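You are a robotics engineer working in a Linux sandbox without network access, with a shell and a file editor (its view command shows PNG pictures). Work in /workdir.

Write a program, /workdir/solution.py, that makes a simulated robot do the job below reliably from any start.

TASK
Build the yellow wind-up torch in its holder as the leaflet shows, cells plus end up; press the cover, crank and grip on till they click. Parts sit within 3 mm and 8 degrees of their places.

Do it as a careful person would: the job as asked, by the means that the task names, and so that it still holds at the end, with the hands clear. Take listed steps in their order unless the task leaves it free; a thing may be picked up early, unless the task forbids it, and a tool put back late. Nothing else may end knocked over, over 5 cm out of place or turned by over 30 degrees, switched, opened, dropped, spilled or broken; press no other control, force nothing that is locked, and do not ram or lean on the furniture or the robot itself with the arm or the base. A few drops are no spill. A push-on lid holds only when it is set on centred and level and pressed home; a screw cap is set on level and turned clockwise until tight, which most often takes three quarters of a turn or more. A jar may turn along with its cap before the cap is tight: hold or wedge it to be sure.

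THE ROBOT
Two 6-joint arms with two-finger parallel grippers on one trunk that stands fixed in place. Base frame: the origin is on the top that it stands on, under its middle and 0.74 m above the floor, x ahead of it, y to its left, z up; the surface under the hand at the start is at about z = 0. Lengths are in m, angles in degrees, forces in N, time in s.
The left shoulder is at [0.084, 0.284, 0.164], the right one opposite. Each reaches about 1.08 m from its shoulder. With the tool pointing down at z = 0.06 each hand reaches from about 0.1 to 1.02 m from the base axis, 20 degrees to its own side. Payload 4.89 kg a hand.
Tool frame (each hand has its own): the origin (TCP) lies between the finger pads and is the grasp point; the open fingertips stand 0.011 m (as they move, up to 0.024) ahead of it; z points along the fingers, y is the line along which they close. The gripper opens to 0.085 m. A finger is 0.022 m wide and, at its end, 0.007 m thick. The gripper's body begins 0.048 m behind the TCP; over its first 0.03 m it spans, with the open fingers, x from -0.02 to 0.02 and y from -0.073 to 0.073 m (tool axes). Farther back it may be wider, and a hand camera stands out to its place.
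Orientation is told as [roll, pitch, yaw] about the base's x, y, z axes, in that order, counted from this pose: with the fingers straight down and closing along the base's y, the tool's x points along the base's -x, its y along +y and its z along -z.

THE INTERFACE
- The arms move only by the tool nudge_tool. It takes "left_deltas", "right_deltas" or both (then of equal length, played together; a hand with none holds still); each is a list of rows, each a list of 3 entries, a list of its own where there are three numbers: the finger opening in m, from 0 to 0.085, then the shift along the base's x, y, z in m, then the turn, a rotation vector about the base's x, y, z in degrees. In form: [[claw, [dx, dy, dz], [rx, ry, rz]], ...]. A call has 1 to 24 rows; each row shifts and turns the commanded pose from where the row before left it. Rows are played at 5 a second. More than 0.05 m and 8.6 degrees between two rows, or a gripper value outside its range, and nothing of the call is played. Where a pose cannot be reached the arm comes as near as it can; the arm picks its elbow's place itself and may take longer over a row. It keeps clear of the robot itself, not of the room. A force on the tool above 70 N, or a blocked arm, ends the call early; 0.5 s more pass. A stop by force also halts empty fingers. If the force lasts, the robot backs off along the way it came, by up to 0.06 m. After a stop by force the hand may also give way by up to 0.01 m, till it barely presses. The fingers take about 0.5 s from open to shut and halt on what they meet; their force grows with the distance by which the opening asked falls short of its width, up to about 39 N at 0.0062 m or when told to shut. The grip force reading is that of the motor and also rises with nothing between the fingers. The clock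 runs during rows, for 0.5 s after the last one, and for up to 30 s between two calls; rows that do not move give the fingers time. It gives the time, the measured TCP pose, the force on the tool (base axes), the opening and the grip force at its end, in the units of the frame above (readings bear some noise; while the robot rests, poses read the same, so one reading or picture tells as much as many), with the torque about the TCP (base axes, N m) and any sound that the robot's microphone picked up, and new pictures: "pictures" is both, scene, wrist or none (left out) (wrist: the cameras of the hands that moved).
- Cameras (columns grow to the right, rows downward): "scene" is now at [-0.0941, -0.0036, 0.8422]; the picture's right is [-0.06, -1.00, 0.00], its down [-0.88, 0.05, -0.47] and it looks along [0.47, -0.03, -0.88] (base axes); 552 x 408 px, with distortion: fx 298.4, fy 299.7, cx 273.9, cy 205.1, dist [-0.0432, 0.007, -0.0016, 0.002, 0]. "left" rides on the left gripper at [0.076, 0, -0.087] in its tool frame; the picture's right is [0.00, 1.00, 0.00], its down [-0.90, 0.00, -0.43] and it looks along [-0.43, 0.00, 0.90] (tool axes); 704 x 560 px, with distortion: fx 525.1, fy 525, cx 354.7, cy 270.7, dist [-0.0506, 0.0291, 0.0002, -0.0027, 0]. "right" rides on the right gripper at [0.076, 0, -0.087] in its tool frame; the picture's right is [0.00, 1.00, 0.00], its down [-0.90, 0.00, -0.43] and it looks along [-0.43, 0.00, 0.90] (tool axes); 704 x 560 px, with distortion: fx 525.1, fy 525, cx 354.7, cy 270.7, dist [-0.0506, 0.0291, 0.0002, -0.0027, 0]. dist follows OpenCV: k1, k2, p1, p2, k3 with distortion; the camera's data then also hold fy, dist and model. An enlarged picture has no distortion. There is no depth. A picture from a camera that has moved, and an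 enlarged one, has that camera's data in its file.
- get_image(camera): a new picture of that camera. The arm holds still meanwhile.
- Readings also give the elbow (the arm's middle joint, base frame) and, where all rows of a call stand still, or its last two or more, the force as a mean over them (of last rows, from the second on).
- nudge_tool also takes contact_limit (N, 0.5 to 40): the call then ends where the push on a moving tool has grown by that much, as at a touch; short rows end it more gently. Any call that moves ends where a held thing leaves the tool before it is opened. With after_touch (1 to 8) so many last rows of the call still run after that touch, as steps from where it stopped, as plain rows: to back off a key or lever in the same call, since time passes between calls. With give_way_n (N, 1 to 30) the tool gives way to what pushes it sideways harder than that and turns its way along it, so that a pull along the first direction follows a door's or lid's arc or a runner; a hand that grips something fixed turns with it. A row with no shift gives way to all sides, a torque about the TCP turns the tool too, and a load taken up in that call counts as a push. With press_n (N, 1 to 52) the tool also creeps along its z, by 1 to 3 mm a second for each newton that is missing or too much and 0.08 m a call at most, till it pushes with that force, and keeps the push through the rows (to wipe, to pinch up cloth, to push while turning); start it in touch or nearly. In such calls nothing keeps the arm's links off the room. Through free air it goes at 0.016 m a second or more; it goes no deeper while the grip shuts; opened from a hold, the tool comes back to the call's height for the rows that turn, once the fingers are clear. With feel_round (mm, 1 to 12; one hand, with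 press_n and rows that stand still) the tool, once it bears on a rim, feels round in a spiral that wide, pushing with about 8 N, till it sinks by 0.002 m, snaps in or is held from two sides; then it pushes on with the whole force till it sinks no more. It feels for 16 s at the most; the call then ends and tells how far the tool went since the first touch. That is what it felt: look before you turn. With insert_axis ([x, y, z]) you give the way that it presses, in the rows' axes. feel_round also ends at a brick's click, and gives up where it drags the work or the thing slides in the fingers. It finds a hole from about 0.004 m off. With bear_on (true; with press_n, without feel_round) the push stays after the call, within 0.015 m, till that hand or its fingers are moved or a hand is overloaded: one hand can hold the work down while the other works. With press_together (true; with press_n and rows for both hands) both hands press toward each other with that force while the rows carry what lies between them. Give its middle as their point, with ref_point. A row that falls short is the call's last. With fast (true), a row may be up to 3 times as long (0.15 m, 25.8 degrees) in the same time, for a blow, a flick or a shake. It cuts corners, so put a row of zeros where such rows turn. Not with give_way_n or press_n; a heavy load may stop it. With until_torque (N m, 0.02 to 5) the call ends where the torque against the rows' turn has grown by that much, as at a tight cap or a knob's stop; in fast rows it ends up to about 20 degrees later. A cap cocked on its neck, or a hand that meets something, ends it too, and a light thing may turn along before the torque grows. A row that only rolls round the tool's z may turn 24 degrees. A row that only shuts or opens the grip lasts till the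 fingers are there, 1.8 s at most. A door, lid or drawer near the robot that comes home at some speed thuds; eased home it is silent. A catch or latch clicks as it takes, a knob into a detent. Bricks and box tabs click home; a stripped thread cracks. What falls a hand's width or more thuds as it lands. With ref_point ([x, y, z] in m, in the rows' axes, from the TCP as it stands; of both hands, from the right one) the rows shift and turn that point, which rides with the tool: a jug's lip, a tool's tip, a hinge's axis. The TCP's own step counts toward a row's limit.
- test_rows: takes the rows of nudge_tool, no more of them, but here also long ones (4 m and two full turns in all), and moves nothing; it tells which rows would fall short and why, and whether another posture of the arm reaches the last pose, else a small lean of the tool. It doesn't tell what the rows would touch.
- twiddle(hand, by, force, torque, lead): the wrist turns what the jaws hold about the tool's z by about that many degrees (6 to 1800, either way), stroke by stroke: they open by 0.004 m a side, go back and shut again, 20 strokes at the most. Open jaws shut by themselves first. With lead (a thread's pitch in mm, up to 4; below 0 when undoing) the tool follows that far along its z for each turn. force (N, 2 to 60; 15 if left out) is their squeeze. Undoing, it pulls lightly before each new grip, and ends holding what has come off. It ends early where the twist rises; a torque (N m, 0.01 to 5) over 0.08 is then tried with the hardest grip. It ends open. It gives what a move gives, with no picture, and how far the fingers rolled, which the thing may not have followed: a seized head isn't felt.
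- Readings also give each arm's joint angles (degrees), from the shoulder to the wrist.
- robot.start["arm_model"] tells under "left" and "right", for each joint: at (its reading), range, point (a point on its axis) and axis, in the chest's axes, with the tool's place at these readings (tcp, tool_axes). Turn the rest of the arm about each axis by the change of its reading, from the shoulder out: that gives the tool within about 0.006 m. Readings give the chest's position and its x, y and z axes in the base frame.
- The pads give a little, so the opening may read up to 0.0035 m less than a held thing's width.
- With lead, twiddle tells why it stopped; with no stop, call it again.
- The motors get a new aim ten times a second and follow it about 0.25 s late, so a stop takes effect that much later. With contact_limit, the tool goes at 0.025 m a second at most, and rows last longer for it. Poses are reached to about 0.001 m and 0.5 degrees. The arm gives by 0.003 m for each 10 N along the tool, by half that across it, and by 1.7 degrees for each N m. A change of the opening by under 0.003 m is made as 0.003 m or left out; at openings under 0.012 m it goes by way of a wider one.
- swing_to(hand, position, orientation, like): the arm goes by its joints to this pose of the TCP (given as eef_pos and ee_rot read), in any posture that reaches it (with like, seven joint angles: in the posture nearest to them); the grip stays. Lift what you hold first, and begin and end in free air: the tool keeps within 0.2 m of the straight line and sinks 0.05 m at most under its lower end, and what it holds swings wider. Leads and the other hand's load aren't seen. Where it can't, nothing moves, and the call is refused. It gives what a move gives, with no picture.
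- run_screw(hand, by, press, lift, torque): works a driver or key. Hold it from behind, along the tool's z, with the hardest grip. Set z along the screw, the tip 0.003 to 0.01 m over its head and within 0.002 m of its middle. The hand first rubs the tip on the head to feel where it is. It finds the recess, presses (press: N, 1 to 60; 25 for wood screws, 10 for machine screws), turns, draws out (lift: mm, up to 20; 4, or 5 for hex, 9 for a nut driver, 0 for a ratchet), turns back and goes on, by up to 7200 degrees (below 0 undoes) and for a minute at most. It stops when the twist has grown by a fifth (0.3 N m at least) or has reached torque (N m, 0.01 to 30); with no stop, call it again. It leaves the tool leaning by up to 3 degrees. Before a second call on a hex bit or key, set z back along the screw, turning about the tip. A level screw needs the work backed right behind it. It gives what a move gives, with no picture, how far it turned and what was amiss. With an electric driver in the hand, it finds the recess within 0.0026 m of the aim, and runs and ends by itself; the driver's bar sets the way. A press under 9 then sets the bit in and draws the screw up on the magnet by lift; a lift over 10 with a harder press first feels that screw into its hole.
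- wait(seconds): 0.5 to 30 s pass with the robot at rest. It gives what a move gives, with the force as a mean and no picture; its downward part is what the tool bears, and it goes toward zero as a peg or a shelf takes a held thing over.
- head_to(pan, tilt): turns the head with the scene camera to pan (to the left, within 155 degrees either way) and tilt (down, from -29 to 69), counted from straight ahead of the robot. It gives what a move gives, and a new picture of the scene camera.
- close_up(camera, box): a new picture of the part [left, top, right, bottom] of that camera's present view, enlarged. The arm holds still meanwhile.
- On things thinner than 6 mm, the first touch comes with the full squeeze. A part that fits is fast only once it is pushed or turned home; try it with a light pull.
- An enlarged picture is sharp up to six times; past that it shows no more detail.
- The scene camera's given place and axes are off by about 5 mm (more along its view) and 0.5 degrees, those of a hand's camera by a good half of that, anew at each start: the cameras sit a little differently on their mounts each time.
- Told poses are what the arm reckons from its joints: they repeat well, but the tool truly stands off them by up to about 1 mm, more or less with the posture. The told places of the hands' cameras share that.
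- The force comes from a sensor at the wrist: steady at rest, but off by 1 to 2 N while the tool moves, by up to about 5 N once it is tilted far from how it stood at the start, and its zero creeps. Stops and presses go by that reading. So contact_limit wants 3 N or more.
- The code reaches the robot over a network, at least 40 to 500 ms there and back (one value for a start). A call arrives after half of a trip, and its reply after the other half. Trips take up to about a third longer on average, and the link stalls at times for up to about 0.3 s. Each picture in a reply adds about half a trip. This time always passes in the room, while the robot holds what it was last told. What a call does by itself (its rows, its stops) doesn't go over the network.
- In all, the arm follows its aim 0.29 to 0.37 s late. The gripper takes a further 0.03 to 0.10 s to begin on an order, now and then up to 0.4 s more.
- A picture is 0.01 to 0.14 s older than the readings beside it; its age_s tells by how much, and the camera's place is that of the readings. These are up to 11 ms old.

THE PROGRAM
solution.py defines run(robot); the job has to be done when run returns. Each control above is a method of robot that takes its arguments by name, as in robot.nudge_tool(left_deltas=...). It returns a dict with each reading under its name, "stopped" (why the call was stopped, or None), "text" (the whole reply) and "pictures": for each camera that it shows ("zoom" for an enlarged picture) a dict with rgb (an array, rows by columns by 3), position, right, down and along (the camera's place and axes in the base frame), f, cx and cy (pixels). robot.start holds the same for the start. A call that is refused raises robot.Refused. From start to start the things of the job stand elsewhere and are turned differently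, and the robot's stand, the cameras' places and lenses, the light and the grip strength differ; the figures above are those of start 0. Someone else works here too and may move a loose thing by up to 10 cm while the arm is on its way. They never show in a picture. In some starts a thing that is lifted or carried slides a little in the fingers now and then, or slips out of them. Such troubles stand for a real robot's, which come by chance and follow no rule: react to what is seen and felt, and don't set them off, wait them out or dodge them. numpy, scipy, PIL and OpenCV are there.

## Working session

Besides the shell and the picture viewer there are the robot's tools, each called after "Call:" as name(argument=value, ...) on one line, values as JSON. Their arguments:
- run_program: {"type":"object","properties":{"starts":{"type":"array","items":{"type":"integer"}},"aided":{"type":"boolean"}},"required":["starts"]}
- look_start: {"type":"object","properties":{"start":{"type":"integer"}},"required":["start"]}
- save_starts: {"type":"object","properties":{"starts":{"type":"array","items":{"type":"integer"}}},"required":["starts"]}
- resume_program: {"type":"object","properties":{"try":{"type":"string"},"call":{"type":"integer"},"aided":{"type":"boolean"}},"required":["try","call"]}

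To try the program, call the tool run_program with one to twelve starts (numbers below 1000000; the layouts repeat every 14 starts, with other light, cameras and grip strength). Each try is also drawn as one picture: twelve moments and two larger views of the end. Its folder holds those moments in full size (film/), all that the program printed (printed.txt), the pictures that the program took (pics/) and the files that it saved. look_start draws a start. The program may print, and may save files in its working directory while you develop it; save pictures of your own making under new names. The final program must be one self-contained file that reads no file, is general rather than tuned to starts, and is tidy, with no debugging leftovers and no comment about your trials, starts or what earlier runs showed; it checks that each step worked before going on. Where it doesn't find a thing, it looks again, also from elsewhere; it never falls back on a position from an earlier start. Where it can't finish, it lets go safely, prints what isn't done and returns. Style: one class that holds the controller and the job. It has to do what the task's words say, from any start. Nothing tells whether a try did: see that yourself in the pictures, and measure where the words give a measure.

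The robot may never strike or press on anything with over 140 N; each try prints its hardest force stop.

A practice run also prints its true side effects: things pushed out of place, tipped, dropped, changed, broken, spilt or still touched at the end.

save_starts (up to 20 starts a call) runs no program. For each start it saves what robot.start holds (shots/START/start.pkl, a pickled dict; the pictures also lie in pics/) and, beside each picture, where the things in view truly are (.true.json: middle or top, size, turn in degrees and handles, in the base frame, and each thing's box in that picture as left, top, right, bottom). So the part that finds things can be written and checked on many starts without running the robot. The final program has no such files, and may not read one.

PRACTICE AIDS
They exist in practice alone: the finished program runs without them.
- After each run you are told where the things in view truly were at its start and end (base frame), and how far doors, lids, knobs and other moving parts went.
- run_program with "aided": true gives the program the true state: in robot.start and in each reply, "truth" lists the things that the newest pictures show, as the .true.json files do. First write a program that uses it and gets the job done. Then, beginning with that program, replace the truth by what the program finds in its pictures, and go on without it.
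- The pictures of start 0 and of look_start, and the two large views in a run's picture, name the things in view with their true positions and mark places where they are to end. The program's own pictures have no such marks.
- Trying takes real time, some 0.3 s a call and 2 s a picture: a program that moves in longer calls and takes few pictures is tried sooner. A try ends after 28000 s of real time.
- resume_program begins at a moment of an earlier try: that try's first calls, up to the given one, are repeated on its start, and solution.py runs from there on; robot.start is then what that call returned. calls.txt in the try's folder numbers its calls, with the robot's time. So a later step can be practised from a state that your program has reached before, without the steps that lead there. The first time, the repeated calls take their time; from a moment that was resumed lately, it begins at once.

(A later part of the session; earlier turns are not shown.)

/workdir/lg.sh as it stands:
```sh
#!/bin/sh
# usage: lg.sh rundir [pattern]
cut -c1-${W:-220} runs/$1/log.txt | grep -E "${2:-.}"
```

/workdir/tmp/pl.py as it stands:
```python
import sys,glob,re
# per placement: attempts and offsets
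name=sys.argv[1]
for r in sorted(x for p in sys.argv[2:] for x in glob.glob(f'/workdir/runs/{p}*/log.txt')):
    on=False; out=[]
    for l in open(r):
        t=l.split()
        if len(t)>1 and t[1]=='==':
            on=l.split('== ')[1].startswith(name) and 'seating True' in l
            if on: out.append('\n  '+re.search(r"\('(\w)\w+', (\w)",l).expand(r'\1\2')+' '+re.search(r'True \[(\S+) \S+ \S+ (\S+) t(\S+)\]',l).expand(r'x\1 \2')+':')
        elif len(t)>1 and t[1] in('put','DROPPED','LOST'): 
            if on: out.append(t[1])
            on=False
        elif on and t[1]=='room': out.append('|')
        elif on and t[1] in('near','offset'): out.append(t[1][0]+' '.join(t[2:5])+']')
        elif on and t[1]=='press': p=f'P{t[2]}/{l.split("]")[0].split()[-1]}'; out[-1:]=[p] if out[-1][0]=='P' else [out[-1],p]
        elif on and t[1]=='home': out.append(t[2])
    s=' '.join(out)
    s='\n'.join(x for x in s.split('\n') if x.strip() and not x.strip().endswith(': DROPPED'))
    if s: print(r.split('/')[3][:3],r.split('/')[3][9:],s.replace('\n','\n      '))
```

Call:
run_program(starts=[98,99,100,102,105,106,107,108,109,110], aided=true)

```text
start 98: the program ran to its end; ended at 2588 s after 1146 calls; force stops 0; side effects: none; picture: runs/035_start98/film.png
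truly, at the start (base frame, m): bottom case middle [0.267, 0.268, 0.016], turned -87.0 degrees; short cell middle [0.087, 0.081, 0.009], turned -103.0 degrees; short cell middle [0.242, 0.131, 0.009], turned -32.0 degrees; short cell middle [0.208, 0.23, 0.009], turned 35.0 degrees; dynamo middle [0.151, 0.136, 0.01], turned -91.0 degrees; white gear middle [0.198, 0.127, 0.006], turned -83.0 degrees; blue gear middle [0.053, 0.172, 0.006], turned -63.0 degrees; switch board middle [0.004, -0.151, 0.018], turned -74.0 degrees; triple reflector middle [0.197, -0.217, 0.013], turned -111.0 degrees; flat lens middle [0.015, -0.189, 0.018], turned -74.0 degrees; top cover middle [0.267, -0.309, 0.014], turned -87.0 degrees; crank grip middle [0.069, -0.202, 0.008], turned -87.0 degrees; gear carton middle [0.53, 0.44, 0.065], turned -87.0 degrees; leaflet middle [0.427, 0.084, 0.133], turned -88.0 degrees; dynamo carton middle [0.54, -0.41, 0.05], turned -94.0 degrees
truly, at the end (base frame, m): bottom case middle [0.165, -0.012, 0.024], turned -90.0 degrees; push button middle [0.166, -0.051, 0.042], turned -104.0 degrees; triple reflector middle [0.165, -0.066, 0.024], turned -90.0 degrees; top cover middle [0.165, -0.012, 0.033], turned -90.0 degrees; crank arm middle [0.169, -0.024, 0.054], turned -91.0 degrees; crank grip middle [0.169, -0.04, 0.061], turned -117.0 degrees
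The torch is built.

start 99: the program ran to its end; ended at 8066 s after 2901 calls; force stops 0; side effects: none; picture: runs/035_start99/film.png
truly, at the start (base frame, m): bottom case middle [0.281, 0.231, 0.016], turned -86.0 degrees; short cell middle [0.169, 0.136, 0.009], turned -5.0 degrees; dynamo middle [0.07, 0.092, 0.01], turned -114.0 degrees; white gear middle [0.012, 0.142, 0.006], turned -120.0 degrees; blue gear middle [0.108, 0.167, 0.006], turned -85.0 degrees; switch board middle [0.045, -0.101, 0.018], turned -122.0 degrees; triple reflector middle [0.11, -0.221, 0.013], turned -100.0 degrees; flat lens middle [0.023, -0.135, 0.018], turned -122.0 degrees; top cover middle [0.231, -0.256, 0.014], turned -88.0 degrees; leaflet middle [0.428, 0.041, 0.133], turned -90.0 degrees; gear carton middle [0.53, 0.44, 0.065], turned -87.0 degrees; dynamo carton middle [0.54, -0.41, 0.05], turned -94.0 degrees; adapter middle [0.253, 0.566, 0.011], turned 4.0 degrees
truly, at the end (base frame, m): bottom case middle [0.165, -0.012, 0.024], turned -90.0 degrees; short cell middle [0.181, -0.037, 0.02], turned -39.0 degrees; short cell middle [0.167, 0.55, 0.007], turned 81.0 degrees; short cell middle [0.148, -0.037, 0.02], turned -24.0 degrees; dynamo middle [0.07, 0.092, 0.01], turned -114.0 degrees; white gear middle [0.012, 0.142, 0.006], turned -120.0 degrees; blue gear middle [0.108, 0.167, 0.006], turned -85.0 degrees; red gear middle [0.107, 0.285, 0.013], turned -91.0 degrees; switch board middle [0.045, -0.101, 0.018], turned -122.0 degrees; push button middle [0.256, -0.141, 0.009], turned -79.0 degrees; triple reflector middle [0.11, -0.221, 0.013], turned -100.0 degrees; flat lens middle [0.023, -0.135, 0.018], turned -122.0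 degrees; top cover middle [0.231, -0.256, 0.014], turned -88.0 degrees; crank arm middle [0.098, -0.312, 0.008], turned -52.0 degrees; crank grip middle [0.292, -0.199, 0.008], turned -95.0 degrees
truly, parts that move: sample box inner wall turns from 90 (shut) to 0 (open) degrees: 0 at the start, 0 to 0 on the way, 0 at the end; sample box wall top turns from 90 (shut) to 0 (open) degrees: -0 at the start, -0 to -0 on the way, -0 at the end; sample box right front ear turns from 90 (shut) to 0 (open) degrees: -0 at the start, -0 to -0 on the way, -0 at the end; sample box front wall turns from 90 (shut) to 0 (open) degrees: -0 at the start, -0 to -0 on the way, -0 at the end; sample box left front ear turns from 90 (shut) to 0 (open) degrees: -0 at the start, -0 to -0 on the way, -0 at the end; sample box left side turns from 90 (shut) to 0 (open) degrees: 0 at the start, 0 to 0 on the way, 0 at the end
Stopped: the cell 3 is nowhere to be seen.
Not fitted: cell 3, dynamo, white gear, blue gear, red gear, board, button, lens, reflector, cover, crank, grip.

start 100: the program ran to its end; ended at 1359 s after 817 calls; force stops 0; side effects: none; picture: runs/035_start100/film.png
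truly, at the start (base frame, m): bottom case middle [0.258, 0.267, 0.016], turned -82.0 degrees; short cell middle [0.193, 0.216, 0.009], turned -40.0 degrees; short cell middle [0.18, 0.164, 0.009], turned -23.0 degrees; dynamo middle [0.109, 0.158, 0.01], turned -98.0 degrees; white gear middle [0.083, 0.228, 0.006], turned -72.0 degrees; blue gear middle [0.024, 0.133, 0.006], turned -103.0 degrees; switch board middle [0.043, -0.153, 0.018], turned -118.0 degrees; triple reflector middle [0.156, -0.23, 0.013], turned -83.0 degrees; flat lens middle [0.024, -0.188, 0.018], turned -118.0 degrees; top cover middle [0.252, -0.281, 0.014], turned -114.0 degrees; crank grip middle [0.096, -0.229, 0.008], turned -99.0 degrees; leaflet middle [0.44, -0.059, 0.133], turned -95.0 degrees; gear carton middle [0.53, 0.44, 0.065], turned -87.0 degrees; dynamo carton middle [0.54, -0.41, 0.05], turned -94.0 degrees
truly, at the end (base frame, m): bottom case middle [0.165, -0.013, 0.024], turned -90.0 degrees; push button middle [0.165, -0.052, 0.042], turned -116.0 degrees; triple reflector middle [0.165, -0.067, 0.024], turned -90.0 degrees; top cover middle [0.165, -0.013, 0.033], turned -90.0 degrees; crank arm middle [0.17, -0.024, 0.054], turned -89.0 degrees; crank grip middle [0.17, -0.04, 0.061], turned -65.0 degrees
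truly, parts that move: sample box inner wall turns from 90 (shut) to 0 (open) degrees: 0 at the start, 0 to 0 on the way, 0 at the end; sample box wall top turns from 90 (shut) to 0 (open) degrees: -0 at the start, -0 to -0 on the way, -0 at the end
The torch is built.

start 102: the program ran to its end; ended at 2798 s after 1059 calls; force stops 0; side effects: wu cell1 on the floor; picture: runs/035_start102/film.png
truly, at the start (base frame, m): bottom case middle [0.031, -0.145, 0.016], turned 110.0 degrees; short cell middle [0.173, -0.162, 0.009], turned 53.0 degrees; short cell middle [0.133, -0.164, 0.009], turned 138.0 degrees; short cell middle [0.209, -0.127, 0.009], turned -157.0 degrees; dynamo middle [0.265, -0.029, 0.01], turned 98.0 degrees; white gear middle [0.187, -0.256, 0.006], turned 68.0 degrees; blue gear middle [0.312, -0.001, 0.006], turned 83.0 degrees; red gear middle [0.314, -0.246, 0.013], turned 76.0 degrees; switch board middle [0.306, 0.137, 0.018], turned 104.0 degrees; triple reflector middle [0.233, 0.241, 0.013], turned 71.0 degrees; flat lens middle [0.296, 0.176, 0.018], turned 104.0 degrees; top cover middle [0.043, 0.186, 0.014], turned 84.0 degrees; crank arm middle [0.3, 0.234, 0.008], turned 135.0 degrees; crank grip middle [0.114, 0.213, 0.008], turned 108.0 degrees; slotted rest middle [0.301, 0.157, 0.005], turned 104.0 degrees
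truly, at the end (base frame, m): bottom case middle [0.135, 0.012, 0.024], turned 90.0 degrees; short cell middle [0.151, 0.037, 0.02], turned 73.0 degrees; short cell middle [0.119, 0.037, 0.02], turned 143.0 degrees; dynamo middle [0.265, -0.029, 0.01], turned 98.0 degrees; white gear middle [0.187, -0.256, 0.006], turned 68.0 degrees; blue gear middle [0.312, -0.001, 0.006], turned 83.0 degrees; red gear middle [0.314, -0.246, 0.013], turned 76.0 degrees; switch board middle [0.306, 0.137, 0.018], turned 104.0 degrees; push button middle [0.21, 0.094, 0.009], turned 68.0 degrees; triple reflector middle [0.233, 0.241, 0.013], turned 71.0 degrees; flat lens middle [0.296, 0.176, 0.018], turned 104.0 degrees; top cover middle [0.043, 0.186, 0.014], turned 84.0 degrees; crank arm middle [0.3, 0.234, 0.008], turned 135.0 degrees; crank grip middle [0.114, 0.213, 0.008], turned 108.0 degrees
truly, parts that move: sample box inner wall turns from 90 (shut) to 0 (open) degrees: 0 at the start, 0 to 0 on the way, 0 at the end; sample box left front ear turns from 90 (shut) to 0 (open) degrees: -0 at the start, -0 to -0 on the way, -0 at the end
Stopped: the cell 3 is nowhere to be seen.
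Not fitted: cell 3, dynamo, white gear, blue gear, red gear, board, button, lens, reflector, cover, crank, grip.

start 105: the program ran to its end; ended at 1942 s after 1179 calls; force stops 0; side effects: none; picture: runs/035_start105/film.png
truly, at the start (base frame, m): bottom case middle [0.028, -0.251, 0.016], turned 78.0 degrees; dynamo middle [0.24, -0.035, 0.01], turned 78.0 degrees; white gear middle [0.169, -0.23, 0.006], turned 120.0 degrees; blue gear middle [0.301, -0.083, 0.006], turned 120.0 degrees; red gear middle [0.258, -0.264, 0.013], turned 109.0 degrees; switch board middle [0.254, 0.055, 0.018], turned 55.0 degrees; triple reflector middle [0.186, 0.199, 0.013], turned 90.0 degrees; flat lens middle [0.277, 0.088, 0.018], turned 55.0 degrees; top cover middle [0.034, 0.147, 0.014], turned 70.0 degrees; crank arm middle [0.137, 0.25, 0.008], turned 172.0 degrees; slotted rest middle [0.266, 0.071, 0.005], turned 55.0 degrees
truly, at the end (base frame, m): bottom case middle [0.135, 0.013, 0.024], turned 90.0 degrees; switch board middle [0.136, 0.053, 0.025], turned 89.0 degrees; push button middle [0.136, 0.053, 0.042], turned 137.0 degrees; triple reflector middle [0.135, 0.067, 0.024], turned 90.0 degrees; top cover middle [0.135, 0.013, 0.033], turned 90.0 degrees; crank arm middle [0.132, 0.025, 0.054], turned 89.0 degrees; crank grip middle [0.132, 0.041, 0.061], turned -155.0 degrees
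truly, parts that move: sample box inner wall turns from 90 (shut) to 0 (open) degrees: 0 at the start, 0 to 0 on the way, 0 at the end; sample box wall top turns from 90 (shut) to 0 (open) degrees: -0 at the start, -0 to -0 on the way, -0 at the end; sample box left front ear turns from 90 (shut) to 0 (open) degrees: -0 at the start, -0 to -0 on the way, -0 at the end
The torch is built.

start 106: the program ran to its end; ended at 1417 s after 515 calls; force stops 0; side effects: none; picture: runs/035_start106/film.png
truly, at the start (base frame, m): bottom case middle [0.293, 0.26, 0.016], turned -123.0 degrees; dynamo middle [0.233, 0.145, 0.01], turned -102.0 degrees; white gear middle [-0.004, 0.203, 0.006], turned -101.0 degrees; blue gear middle [0.116, 0.146, 0.006], turned -59.0 degrees; switch board middle [0.007, -0.094, 0.018], turned -109.0 degrees; triple reflector middle [0.261, -0.089, 0.013], turned -82.0 degrees; flat lens middle [-0.006, -0.132, 0.018], turned -109.0 degrees; top cover middle [0.302, -0.205, 0.014], turned -70.0 degrees; crank arm middle [0.116, -0.308, 0.008], turned 1.0 degrees; gear carton middle [0.53, 0.44, 0.065], turned -87.0 degrees; leaflet middle [0.483, -0.071, 0.133], turned -91.0 degrees; dynamo carton middle [0.54, -0.41, 0.05], turned -94.0 degrees
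truly, at the end (base frame, m): bottom case middle [0.165, -0.012, 0.024], turned -90.0 degrees; short cell middle [0.182, -0.037, 0.02], turned -71.0 degrees; short cell middle [0.06, 0.064, 0.009], turned -34.0 degrees; short cell middle [0.043, 0.04, 0.007], turned -141.0 degrees; dynamo middle [0.233, 0.145, 0.01], turned -102.0 degrees; white gear middle [-0.004, 0.203, 0.006], turned -101.0 degrees; blue gear middle [0.116, 0.146, 0.006], turned -59.0 degrees; red gear middle [0.157, 0.288, 0.013], turned -57.0 degrees; switch board middle [0.007, -0.094, 0.018], turned -109.0 degrees; push button middle [0.226, -0.152, 0.009], turned -68.0 degrees; triple reflector middle [0.261, -0.089, 0.013], turned -82.0 degrees; flat lens middle [-0.006, -0.132, 0.018], turned -109.0 degrees; top cover middle [0.302, -0.205, 0.014], turned -70.0 degrees; crank arm middle [0.116, -0.308, 0.008], turned 1.0 degrees; crank grip middle [0.108, -0.21, 0.008], turned -93.0 degrees
truly, parts that move: sample box inner wall turns from 90 (shut) to 0 (open) degrees: 0 at the start, 0 to 0 on the way, 0 at the end
Stopped: the cell 2 could not be fitted.
Not fitted: cell 2, cell 3, dynamo, white gear, blue gear, red gear, board, button, lens, reflector, cover, crank, grip.

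start 107: the program ran to its end; ended at 1578 s after 1052 calls; force stops 0; side effects: none; picture: runs/035_start107/film.png
truly, at the start (base frame, m): bottom case middle [0.299, 0.208, 0.016], turned -93.0 degrees; short cell middle [0.167, 0.173, 0.009], turned -51.0 degrees; short cell middle [0.157, 0.259, 0.009], turned 11.0 degrees; dynamo middle [0.241, 0.1, 0.01], turned -50.0 degrees; white gear middle [0.226, 0.221, 0.006], turned -95.0 degrees; blue gear middle [0.049, 0.077, 0.006], turned -69.0 degrees; red gear middle [0.02, 0.245, 0.013], turned -93.0 degrees; switch board middle [0.013, -0.11, 0.018], turned -88.0 degrees; triple reflector middle [0.174, -0.167, 0.013], turned -91.0 degrees; flat lens middle [0.014, -0.15, 0.018], turned -88.0 degrees; top cover middle [0.24, -0.285, 0.014], turned -85.0 degrees; crank arm middle [0.103, -0.192, 0.008], turned 6.0 degrees; crank grip middle [0.049, -0.248, 0.008], turned -99.0 degrees; leaflet middle [0.474, 0.011, 0.133], turned -97.0 degrees; gear carton middle [0.53, 0.44, 0.065], turned -87.0 degrees; dynamo carton middle [0.54, -0.41, 0.05], turned -94.0 degrees
truly, at the end (base frame, m): bottom case middle [0.165, -0.013, 0.024], turned -90.0 degrees; push button middle [0.165, -0.052, 0.042], turned -70.0 degrees; triple reflector middle [0.166, -0.067, 0.024], turned -90.0 degrees; top cover middle [0.165, -0.013, 0.033], turned -90.0 degrees; crank arm middle [0.17, -0.025, 0.054], turned -89.0 degrees; crank grip middle [0.17, -0.041, 0.061], turned -119.0 degrees
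truly, parts that move: sample box inner wall turns from 90 (shut) to 0 (open) degrees: 0 at the start, 0 to 0 on the way, 0 at the end; sample box wall top turns from 90 (shut) to 0 (open) degrees: -0 at the start, -0 to -0 on the way, -0 at the end
The torch is built.

start 108: the program ran to its end; ended at 1873 s after 990 calls; force stops 0; side effects: none; picture: runs/035_start108/film.png
truly, at the start (base frame, m): bottom case middle [0.308, 0.109, 0.016], turned -55.0 degrees; short cell middle [0.19, 0.142, 0.009], turned -53.0 degrees; short cell middle [0.176, 0.206, 0.009], turned -54.0 degrees; short cell middle [0.096, 0.164, 0.009], turned 3.0 degrees; dynamo middle [0.047, 0.086, 0.01], turned -73.0 degrees; white gear middle [0.151, 0.258, 0.006], turned -89.0 degrees; blue gear middle [0.143, 0.155, 0.006], turned -74.0 degrees; red gear middle [-0.015, 0.16, 0.013], turned -74.0 degrees; switch board middle [0.044, -0.175, 0.018], turned -122.0 degrees; triple reflector middle [0.152, -0.26, 0.013], turned -94.0 degrees; flat lens middle [0.023, -0.209, 0.018], turned -122.0 degrees; top cover middle [0.291, -0.179, 0.014], turned -89.0 degrees; crank arm middle [-0.002, -0.268, 0.008], turned -17.0 degrees; gear carton middle [0.53, 0.44, 0.065], turned -87.0 degrees; leaflet middle [0.509, 0.019, 0.133], turned -92.0 degrees; dynamo carton middle [0.54, -0.41, 0.05], turned -94.0 degrees
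truly, at the end (base frame, m): bottom case middle [0.165, -0.013, 0.024], turned -90.0 degrees; push button middle [0.165, -0.053, 0.042], turned 153.0 degrees; triple reflector middle [0.165, -0.066, 0.024], turned -90.0 degrees; top cover middle [0.165, -0.013, 0.033], turned -90.0 degrees; crank arm middle [0.169, -0.024, 0.054], turned -91.0 degrees; crank grip middle [0.169, -0.041, 0.061], turned -100.0 degrees
truly, parts that move: sample box inner wall turns from 90 (shut) to 0 (open) degrees: 0 at the start, 0 to 0 on the way, 0 at the end; sample box wall top turns from 90 (shut) to 0 (open) degrees: -0 at the start, -0 to -0 on the way, -0 at the end
The torch is built.

start 109: the program ran to its end; ended at 2289 s after 1189 calls; force stops 0; side effects: none; picture: runs/035_start109/film.png
truly, at the start (base frame, m): bottom case middle [0.277, 0.244, 0.016], turned -76.0 degrees; short cell middle [0.219, 0.118, 0.009], turned -106.0 degrees; short cell middle [0.183, 0.164, 0.009], turned -67.0 degrees; dynamo middle [0.121, 0.139, 0.01], turned -100.0 degrees; white gear middle [0.05, 0.244, 0.006], turned -95.0 degrees; blue gear middle [0.061, 0.139, 0.006], turned -96.0 degrees; red gear middle [-0.002, 0.231, 0.013], turned -91.0 degrees; switch board middle [0.026, -0.108, 0.018], turned -96.0 degrees; triple reflector middle [0.154, -0.22, 0.013], turned -115.0 degrees; flat lens middle [0.022, -0.148, 0.018], turned -96.0 degrees; top cover middle [0.298, -0.195, 0.014], turned -91.0 degrees; crank grip middle [0.162, -0.323, 0.008], turned -91.0 degrees; gear carton middle [0.53, 0.44, 0.065], turned -87.0 degrees; leaflet middle [0.447, -0.002, 0.133], turned -92.0 degrees; dynamo carton middle [0.54, -0.41, 0.05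], turned -94.0 degrees
truly, at the end (base frame, m): bottom case middle [0.165, -0.013, 0.024], turned -90.0 degrees; push button middle [0.165, -0.052, 0.042], turned -115.0 degrees; triple reflector middle [0.166, -0.067, 0.024], turned -90.0 degrees; top cover middle [0.165, -0.013, 0.033], turned -90.0 degrees; crank arm middle [0.17, -0.025, 0.054], turned -88.0 degrees; crank grip middle [0.17, -0.041, 0.061], turned 9.0 degrees
truly, parts that move: sample box inner wall turns from 90 (shut) to 0 (open) degrees: 0 at the start, 0 to 0 on the way, 0 at the end
The torch is built.

start 110: the program ran to its end; ended at 1582 s after 989 calls; force stops 0; side effects: none; picture: runs/035_start110/film.png
truly, at the start (base frame, m): bottom case middle [0.279, 0.145, 0.016], turned -87.0 degrees; dynamo middle [0.067, 0.062, 0.01], turned -123.0 degrees; white gear middle [0.178, 0.189, 0.006], turned -108.0 degrees; blue gear middle [0.0, 0.142, 0.006], turned -73.0 degrees; red gear middle [0.011, 0.268, 0.013], turned -74.0 degrees; switch board middle [0.052, -0.153, 0.018], turned -90.0 degrees; triple reflector middle [0.223, -0.173, 0.013], turned -75.0 degrees; flat lens middle [0.052, -0.193, 0.018], turned -90.0 degrees; top cover middle [0.239, -0.306, 0.014], turned -88.0 degrees; leaflet middle [0.465, -0.028, 0.133], turned -101.0 degrees; dynamo carton middle [0.54, -0.41, 0.05], turned -94.0 degrees; gear carton middle [0.53, 0.44, 0.065], turned -87.0 degrees
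truly, at the end (base frame, m): bottom case middle [0.165, -0.013, 0.024], turned -90.0 degrees; push button middle [0.166, -0.052, 0.042], turned 40.0 degrees; triple reflector middle [0.166, -0.067, 0.024], turned -90.0 degrees; top cover middle [0.165, -0.013, 0.033], turned -90.0 degrees; crank arm middle [0.17, -0.025, 0.054], turned -89.0 degrees; crank grip middle [0.17, -0.041, 0.061], turned 154.0 degrees
truly, parts that move: sample box inner wall turns from 90 (shut) to 0 (open) degrees: 0 at the start, 0 to 0 on the way, 0 at the end; sample box wall top turns from 90 (shut) to 0 (open) degrees: -0 at the start, -0 to -0 on the way, -0 at the end; sample box front wall turns from 90 (shut) to 0 (open) degrees: -0 at the start, -0 to -0 on the way, -0 at the end; sample box left front ear turns from 90 (shut) to 0 (open) degrees: -0 at the start, -0 to -0 on the way, -0 at the end
The torch is built.
```

```bash
cd /workdir; F="room\|slide\|places\|close views\|fits_near\|heard None\|calibrate\|pads\|mount\|sight_\|in hand\|host alone\|near \[\|low \["; for n in 99 102 106; do echo "=== $n"; W=150 ./lg.sh 035_start$n | awk '/DROPPED cell/{f=1} f' | grep -v "$F" | cut -c1-135 | head -22; done
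```

```text
=== 99
290 DROPPED cell 3 [167.4 61.7 50.6 y44.5 t0.6]
344   43 stock MISSING ['cell 3'] cover [231.4 -257.1 0.0 y-87.6 t0.0] rest [33.9 -118.5 -0.0 y57.9 t0.0] board [44.8 -101.6 4.0 y57.7 
344   changes [174.  45.  25.] [162.   6.  10.] [153.   6.  40.] [162.  24.  25.]
358 travel failed no path [   177.23    -31.35     90.        0.    90000.   178740.76]
582   81 wide views 3 cell 3 [167.36  61.66  33.  ]
695   98 wide views 3 cell 3 [170.  72.  10.]
803   115 wide views 3 cell 3 [170. -72.  10.]
926   132 wide views 3 cell 3 [20. 72. 10.]
1031   149 wide views 3 cell 3 [320.  72.  10.]
1143   166 wide views 3 cell 3 [170. 216.  10.]
1262   183 wide views 3 cell 3 [ 20. -72.  10.]
1366   200 wide views 3 cell 3 [320. -72.  10.]
1475   217 wide views 3 cell 3 [ 20. 216.  10.]
1581   234 wide views 3 cell 3 [320. 216.  10.]
1687   251 wide views 3 cell 3 [ 170. -216.   10.]
1798   268 wide views 3 cell 3 [170. 360.  10.]
1912   284 wide views 3 cell 3 [  20. -216.   10.]
2020   301 wide views 3 cell 3 [ 320. -216.   10.]
2146   318 wide views 3 cell 3 [ 20. 360.  10.]
2256   334 wide views 3 cell 3 [320. 360.  10.]
2277 found cell 3 [337.3 193.7 6.2 y-0.8 t65.1] guided None
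2277 NO PLAN cell 3
=== 102
609 DROPPED cell 3 [135.1 -21.4 51.2 y-26.2 t0.3]
668   60 stock MISSING ['cell 3'] cover [42.6 187.3 0.0 y83.7 t0.0] rest [301.5 156.6 -0.0 y-76.2 t0.0] board [306.5 137.5 4.0 y-76.1 t
668   changes [126. -27.   7.] [120. -45.  19.] [135.  -9.  13.] [126.  15.  10.]
886   93 wide views 3 cell 3 [135.11 -21.39  43.61]
998   110 wide views 3 cell 3 [170. -72.  10.]
1110   127 wide views 3 cell 3 [170.  72.  10.]
1222   144 wide views 3 cell 3 [ 20. -72.  10.]
1290 travel failed no path [  159.83    25.63    60.57 44064.48 79757.55 10410.14]
1337   161 wide views 3 cell 3 [20. 72. 10.]
1447   178 wide views 3 cell 3 [320. -72.  10.]
1557   194 wide views 3 cell 3 [ 170. -216.   10.]
1674   211 wide views 3 cell 3 [320.  72.  10.]
1791   228 wide views 3 cell 3 [  20. -216.   10.]
1887   245 wide views 3 cell 3 [170. 216.  10.]
1991   262 wide views 3 cell 3 [ 20. 216.  10.]
2110   279 wide views 3 cell 3 [ 320. -216.   10.]
2220   296 wide views 3 cell 3 [320. 216.  10.]
2326   313 wide views 3 cell 3 [ 170. -360.   10.]
2410 travel failed no path [   -49.23   -334.8      97.02  18362.36 107267.42 -41805.33]
2418   329 wide views 2 cell 3 [  20. -360.   10.]
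2486   338 wide views 3 cell 3 [170. 360.  10.]
2601   355 wide views 3 cell 3 [ 320. -360.   10.]
=== 106
311 DROPPED cell 2 [156.0 43.1 51.0 y-19.2 t0.3]
373   41 stock MISSING [] cover [301.7 -206.5 -0.0 y-70.5 t0.0] rest [0.3 -112.3 -0.0 y70.7 t0.0] board [6.9 -93.7 4.0 y70.5 t0.0] lens
398 found cell 2 [37.5 46.5 7.1 y-51.4 t89.7] guided None
398 NO PLAN cell 2
398   shove [18.  0.  0.] 182
447 found cell 2 [37.9 46.8 7.1 y-50.6 t89.1] guided None
447 NO PLAN cell 2
447   shove [16.63 -6.89  0.  ] 212
492 found cell 2 [37.9 46.5 7.1 y-51.0 t89.0] guided None
492 NO PLAN cell 2
492   shove [  6.89 -16.63   0.  ] 216
537 found cell 2 [37.7 46.7 7.1 y-51.2 t89.0] guided None
537 NO PLAN cell 2
537   shove [16.63 -6.89  0.  ] 214
580 found cell 2 [37.7 46.6 7.1 y-51.4 t89.1] guided None
580 NO PLAN cell 2
580   shove [16.63 -6.89  0.  ] 214
621 found cell 2 [37.6 46.6 7.1 y-51.3 t89.3] guided None
621 NO PLAN cell 2
621   shove [16.63  6.89  0.  ] 114
665 found cell 2 [37.9 46.7 7.1 y-51.3 t89.3] guided None
665 NO PLAN cell 2
```

```bash
cd /workdir && for n in 98 100 105 107 108 109 110; do r=runs/035_start$n; echo "== $n"; W=120 ./lg.sh 035_start$n "LOST|take failed|NOT SECURE|NO PLAN|fell short|made up|found.*guided [-0-9]|straighten |real time|wide views" | cut -c1-100 | head -12; echo "   plans: $(grep -o '== [a-z]* *[a-z0-9]* (' $r/log.txt | sort | uniq -c | awk '$1>2{printf "%s %s%s; ",$1,$3,$4}')"; done; grep -h "first width" runs/035*/log.txt | awk '{printf "%s/%s ",$4,$5}'; python tmp/pl.py cover 035 | cut -c1-200; grep -h "real time" runs/035_start{99,102,106}/log.txt | cut -c1-60
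```

```text
== 98
200 NO PLAN cell 1
316 take failed [-0.1 0.4 4.4 y-0.3 t0.4] [-0.4 -0.8  0.4]
338 NO PLAN cell 1
405 NO PLAN cell 1
472 NO PLAN cell 1
545 NO PLAN cell 1
612 NO PLAN cell 1
2588 real time 3004 cpu 503 {'swing_to': (38, 47), 'head_to': (1, 1), 'close_up': (201, 179), 'test_
   plans: 5 cell1; 3 crank(; 4 lens(; 3 redgear; 
== 100
1359 real time 1706 cpu 242 {'swing_to': (44, 51), 'head_to': (2, 2), 'close_up': (157, 118), 'test_
   plans: 3 board(; 
== 105
1844 take failed [0.5 -0.1 -0.1 y0.0 t0.3] [-0.4  0.1 -0.8]
1942 real time 2468 cpu 421 {'swing_to': (136, 136), 'head_to': (2, 2), 'close_up': (198, 116), 'tes
   plans: 3 bluegear; 4 button(; 4 case(; 3 cell3; 
== 107
1578 real time 2121 cpu 334 {'swing_to': (74, 79), 'head_to': (3, 3), 'close_up': (200, 115), 'test_
   plans: 4 dynamo(; 3 lens(; 
== 108
1872 real time 2289 cpu 336 {'swing_to': (34, 41), 'head_to': (2, 2), 'close_up': (191, 155), 'test_
   plans: 4 button(; 3 case(; 3 cell3; 
== 109
664 take failed [0.3 0.3 0.1 y0.0 t0.3] [ 0.3 -1.1  2.6]
2289 real time 2708 cpu 451 {'swing_to': (74, 90), 'head_to': (3, 3), 'close_up': (217, 164), 'test_
   plans: 4 board(; 3 cell2; 3 crank(; 3 grip(; 5 whitegear; 
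== 110
169 take failed [-0.2 -0.6 2.2 y-0.0 t0.1] [-1.  -0.2  0.2]
564 found dynamo [157.6 42.4 11.0 y0.0 t0.0] guided -0.0
1329 LOST crank 0.0 [178.1 -153.4 71.9 y18.2 t0.5]
1582 real time 1963 cpu 285 {'swing_to': (50, 53), 'head_to': (3, 3), 'close_up': (197, 130), 'test_
   plans: 5 cell1; 3 crank(; 
8.1/8.0 55.9/56.0 14.0/14.32 8.5/10.36 9.9/10.0 9.9/10.0 14.0/14.32 24.0/24.15 23.5/24.24 38.1/38.05 56.1/56.0 13.9/14.32 17.2/17.55 9.9/10.0 14.1/14.27 6.3/10.36 28.9/30.4 28.5/30.4 34.0/34.0 32.9/33.0 44.0/44.0 13.7/14.0 9.7/15.6 16.4/17.1 14.0/14.32 11.7/13.56 15.6/15.6 14.1/14.32 34.8/36.26 27.9/28.0 38.1/38.05 44.1/44.0 035 100   lF x0.0 y0.0: | n[0.1 0.5 14.8] o[0.4 0.4 1.1] P0.03/21.2 True
035 105   rF x-48.7 y0.0: | n[-0.0 -0.3 15.2] o[0.2 -0.6 1.7] P-0.47/18.1 True
035 107   lF x0.0 y0.0: | n[0.4 0.0 15.1] o[0.6 0.3 1.5] P-0.67/14. True
035 108   lF x20.0 y0.0: | n[0.5 0.3 14.9] o[0.2 0.3 0.8] P-0.47/19.2 True
035 109   rT x0.0 y0.0: | n[-0.6 0.1 15.0] o[-0.5 0.0 1.0] P-0.57/17. True
035 110   lF x0.0 y0.0: | n[0.6 -0.2 15.0] o[0.6 -0.1 1.3] P-0.47/17.6 True
035 98   lF x0.0 y0.0: | n[0.4 -0.3 14.6] o[0.1 -0.4 1.2] P-0.37/22. True
8066 real time 10544 cpu 5290 {'swing_to': (88, 112), 'head_
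2798 real time 4106 cpu 1610 {'swing_to': (38, 44), 'head_to
1417 real time 2560 cpu 796 {'swing_to': (16, 19), 'head_to'
```

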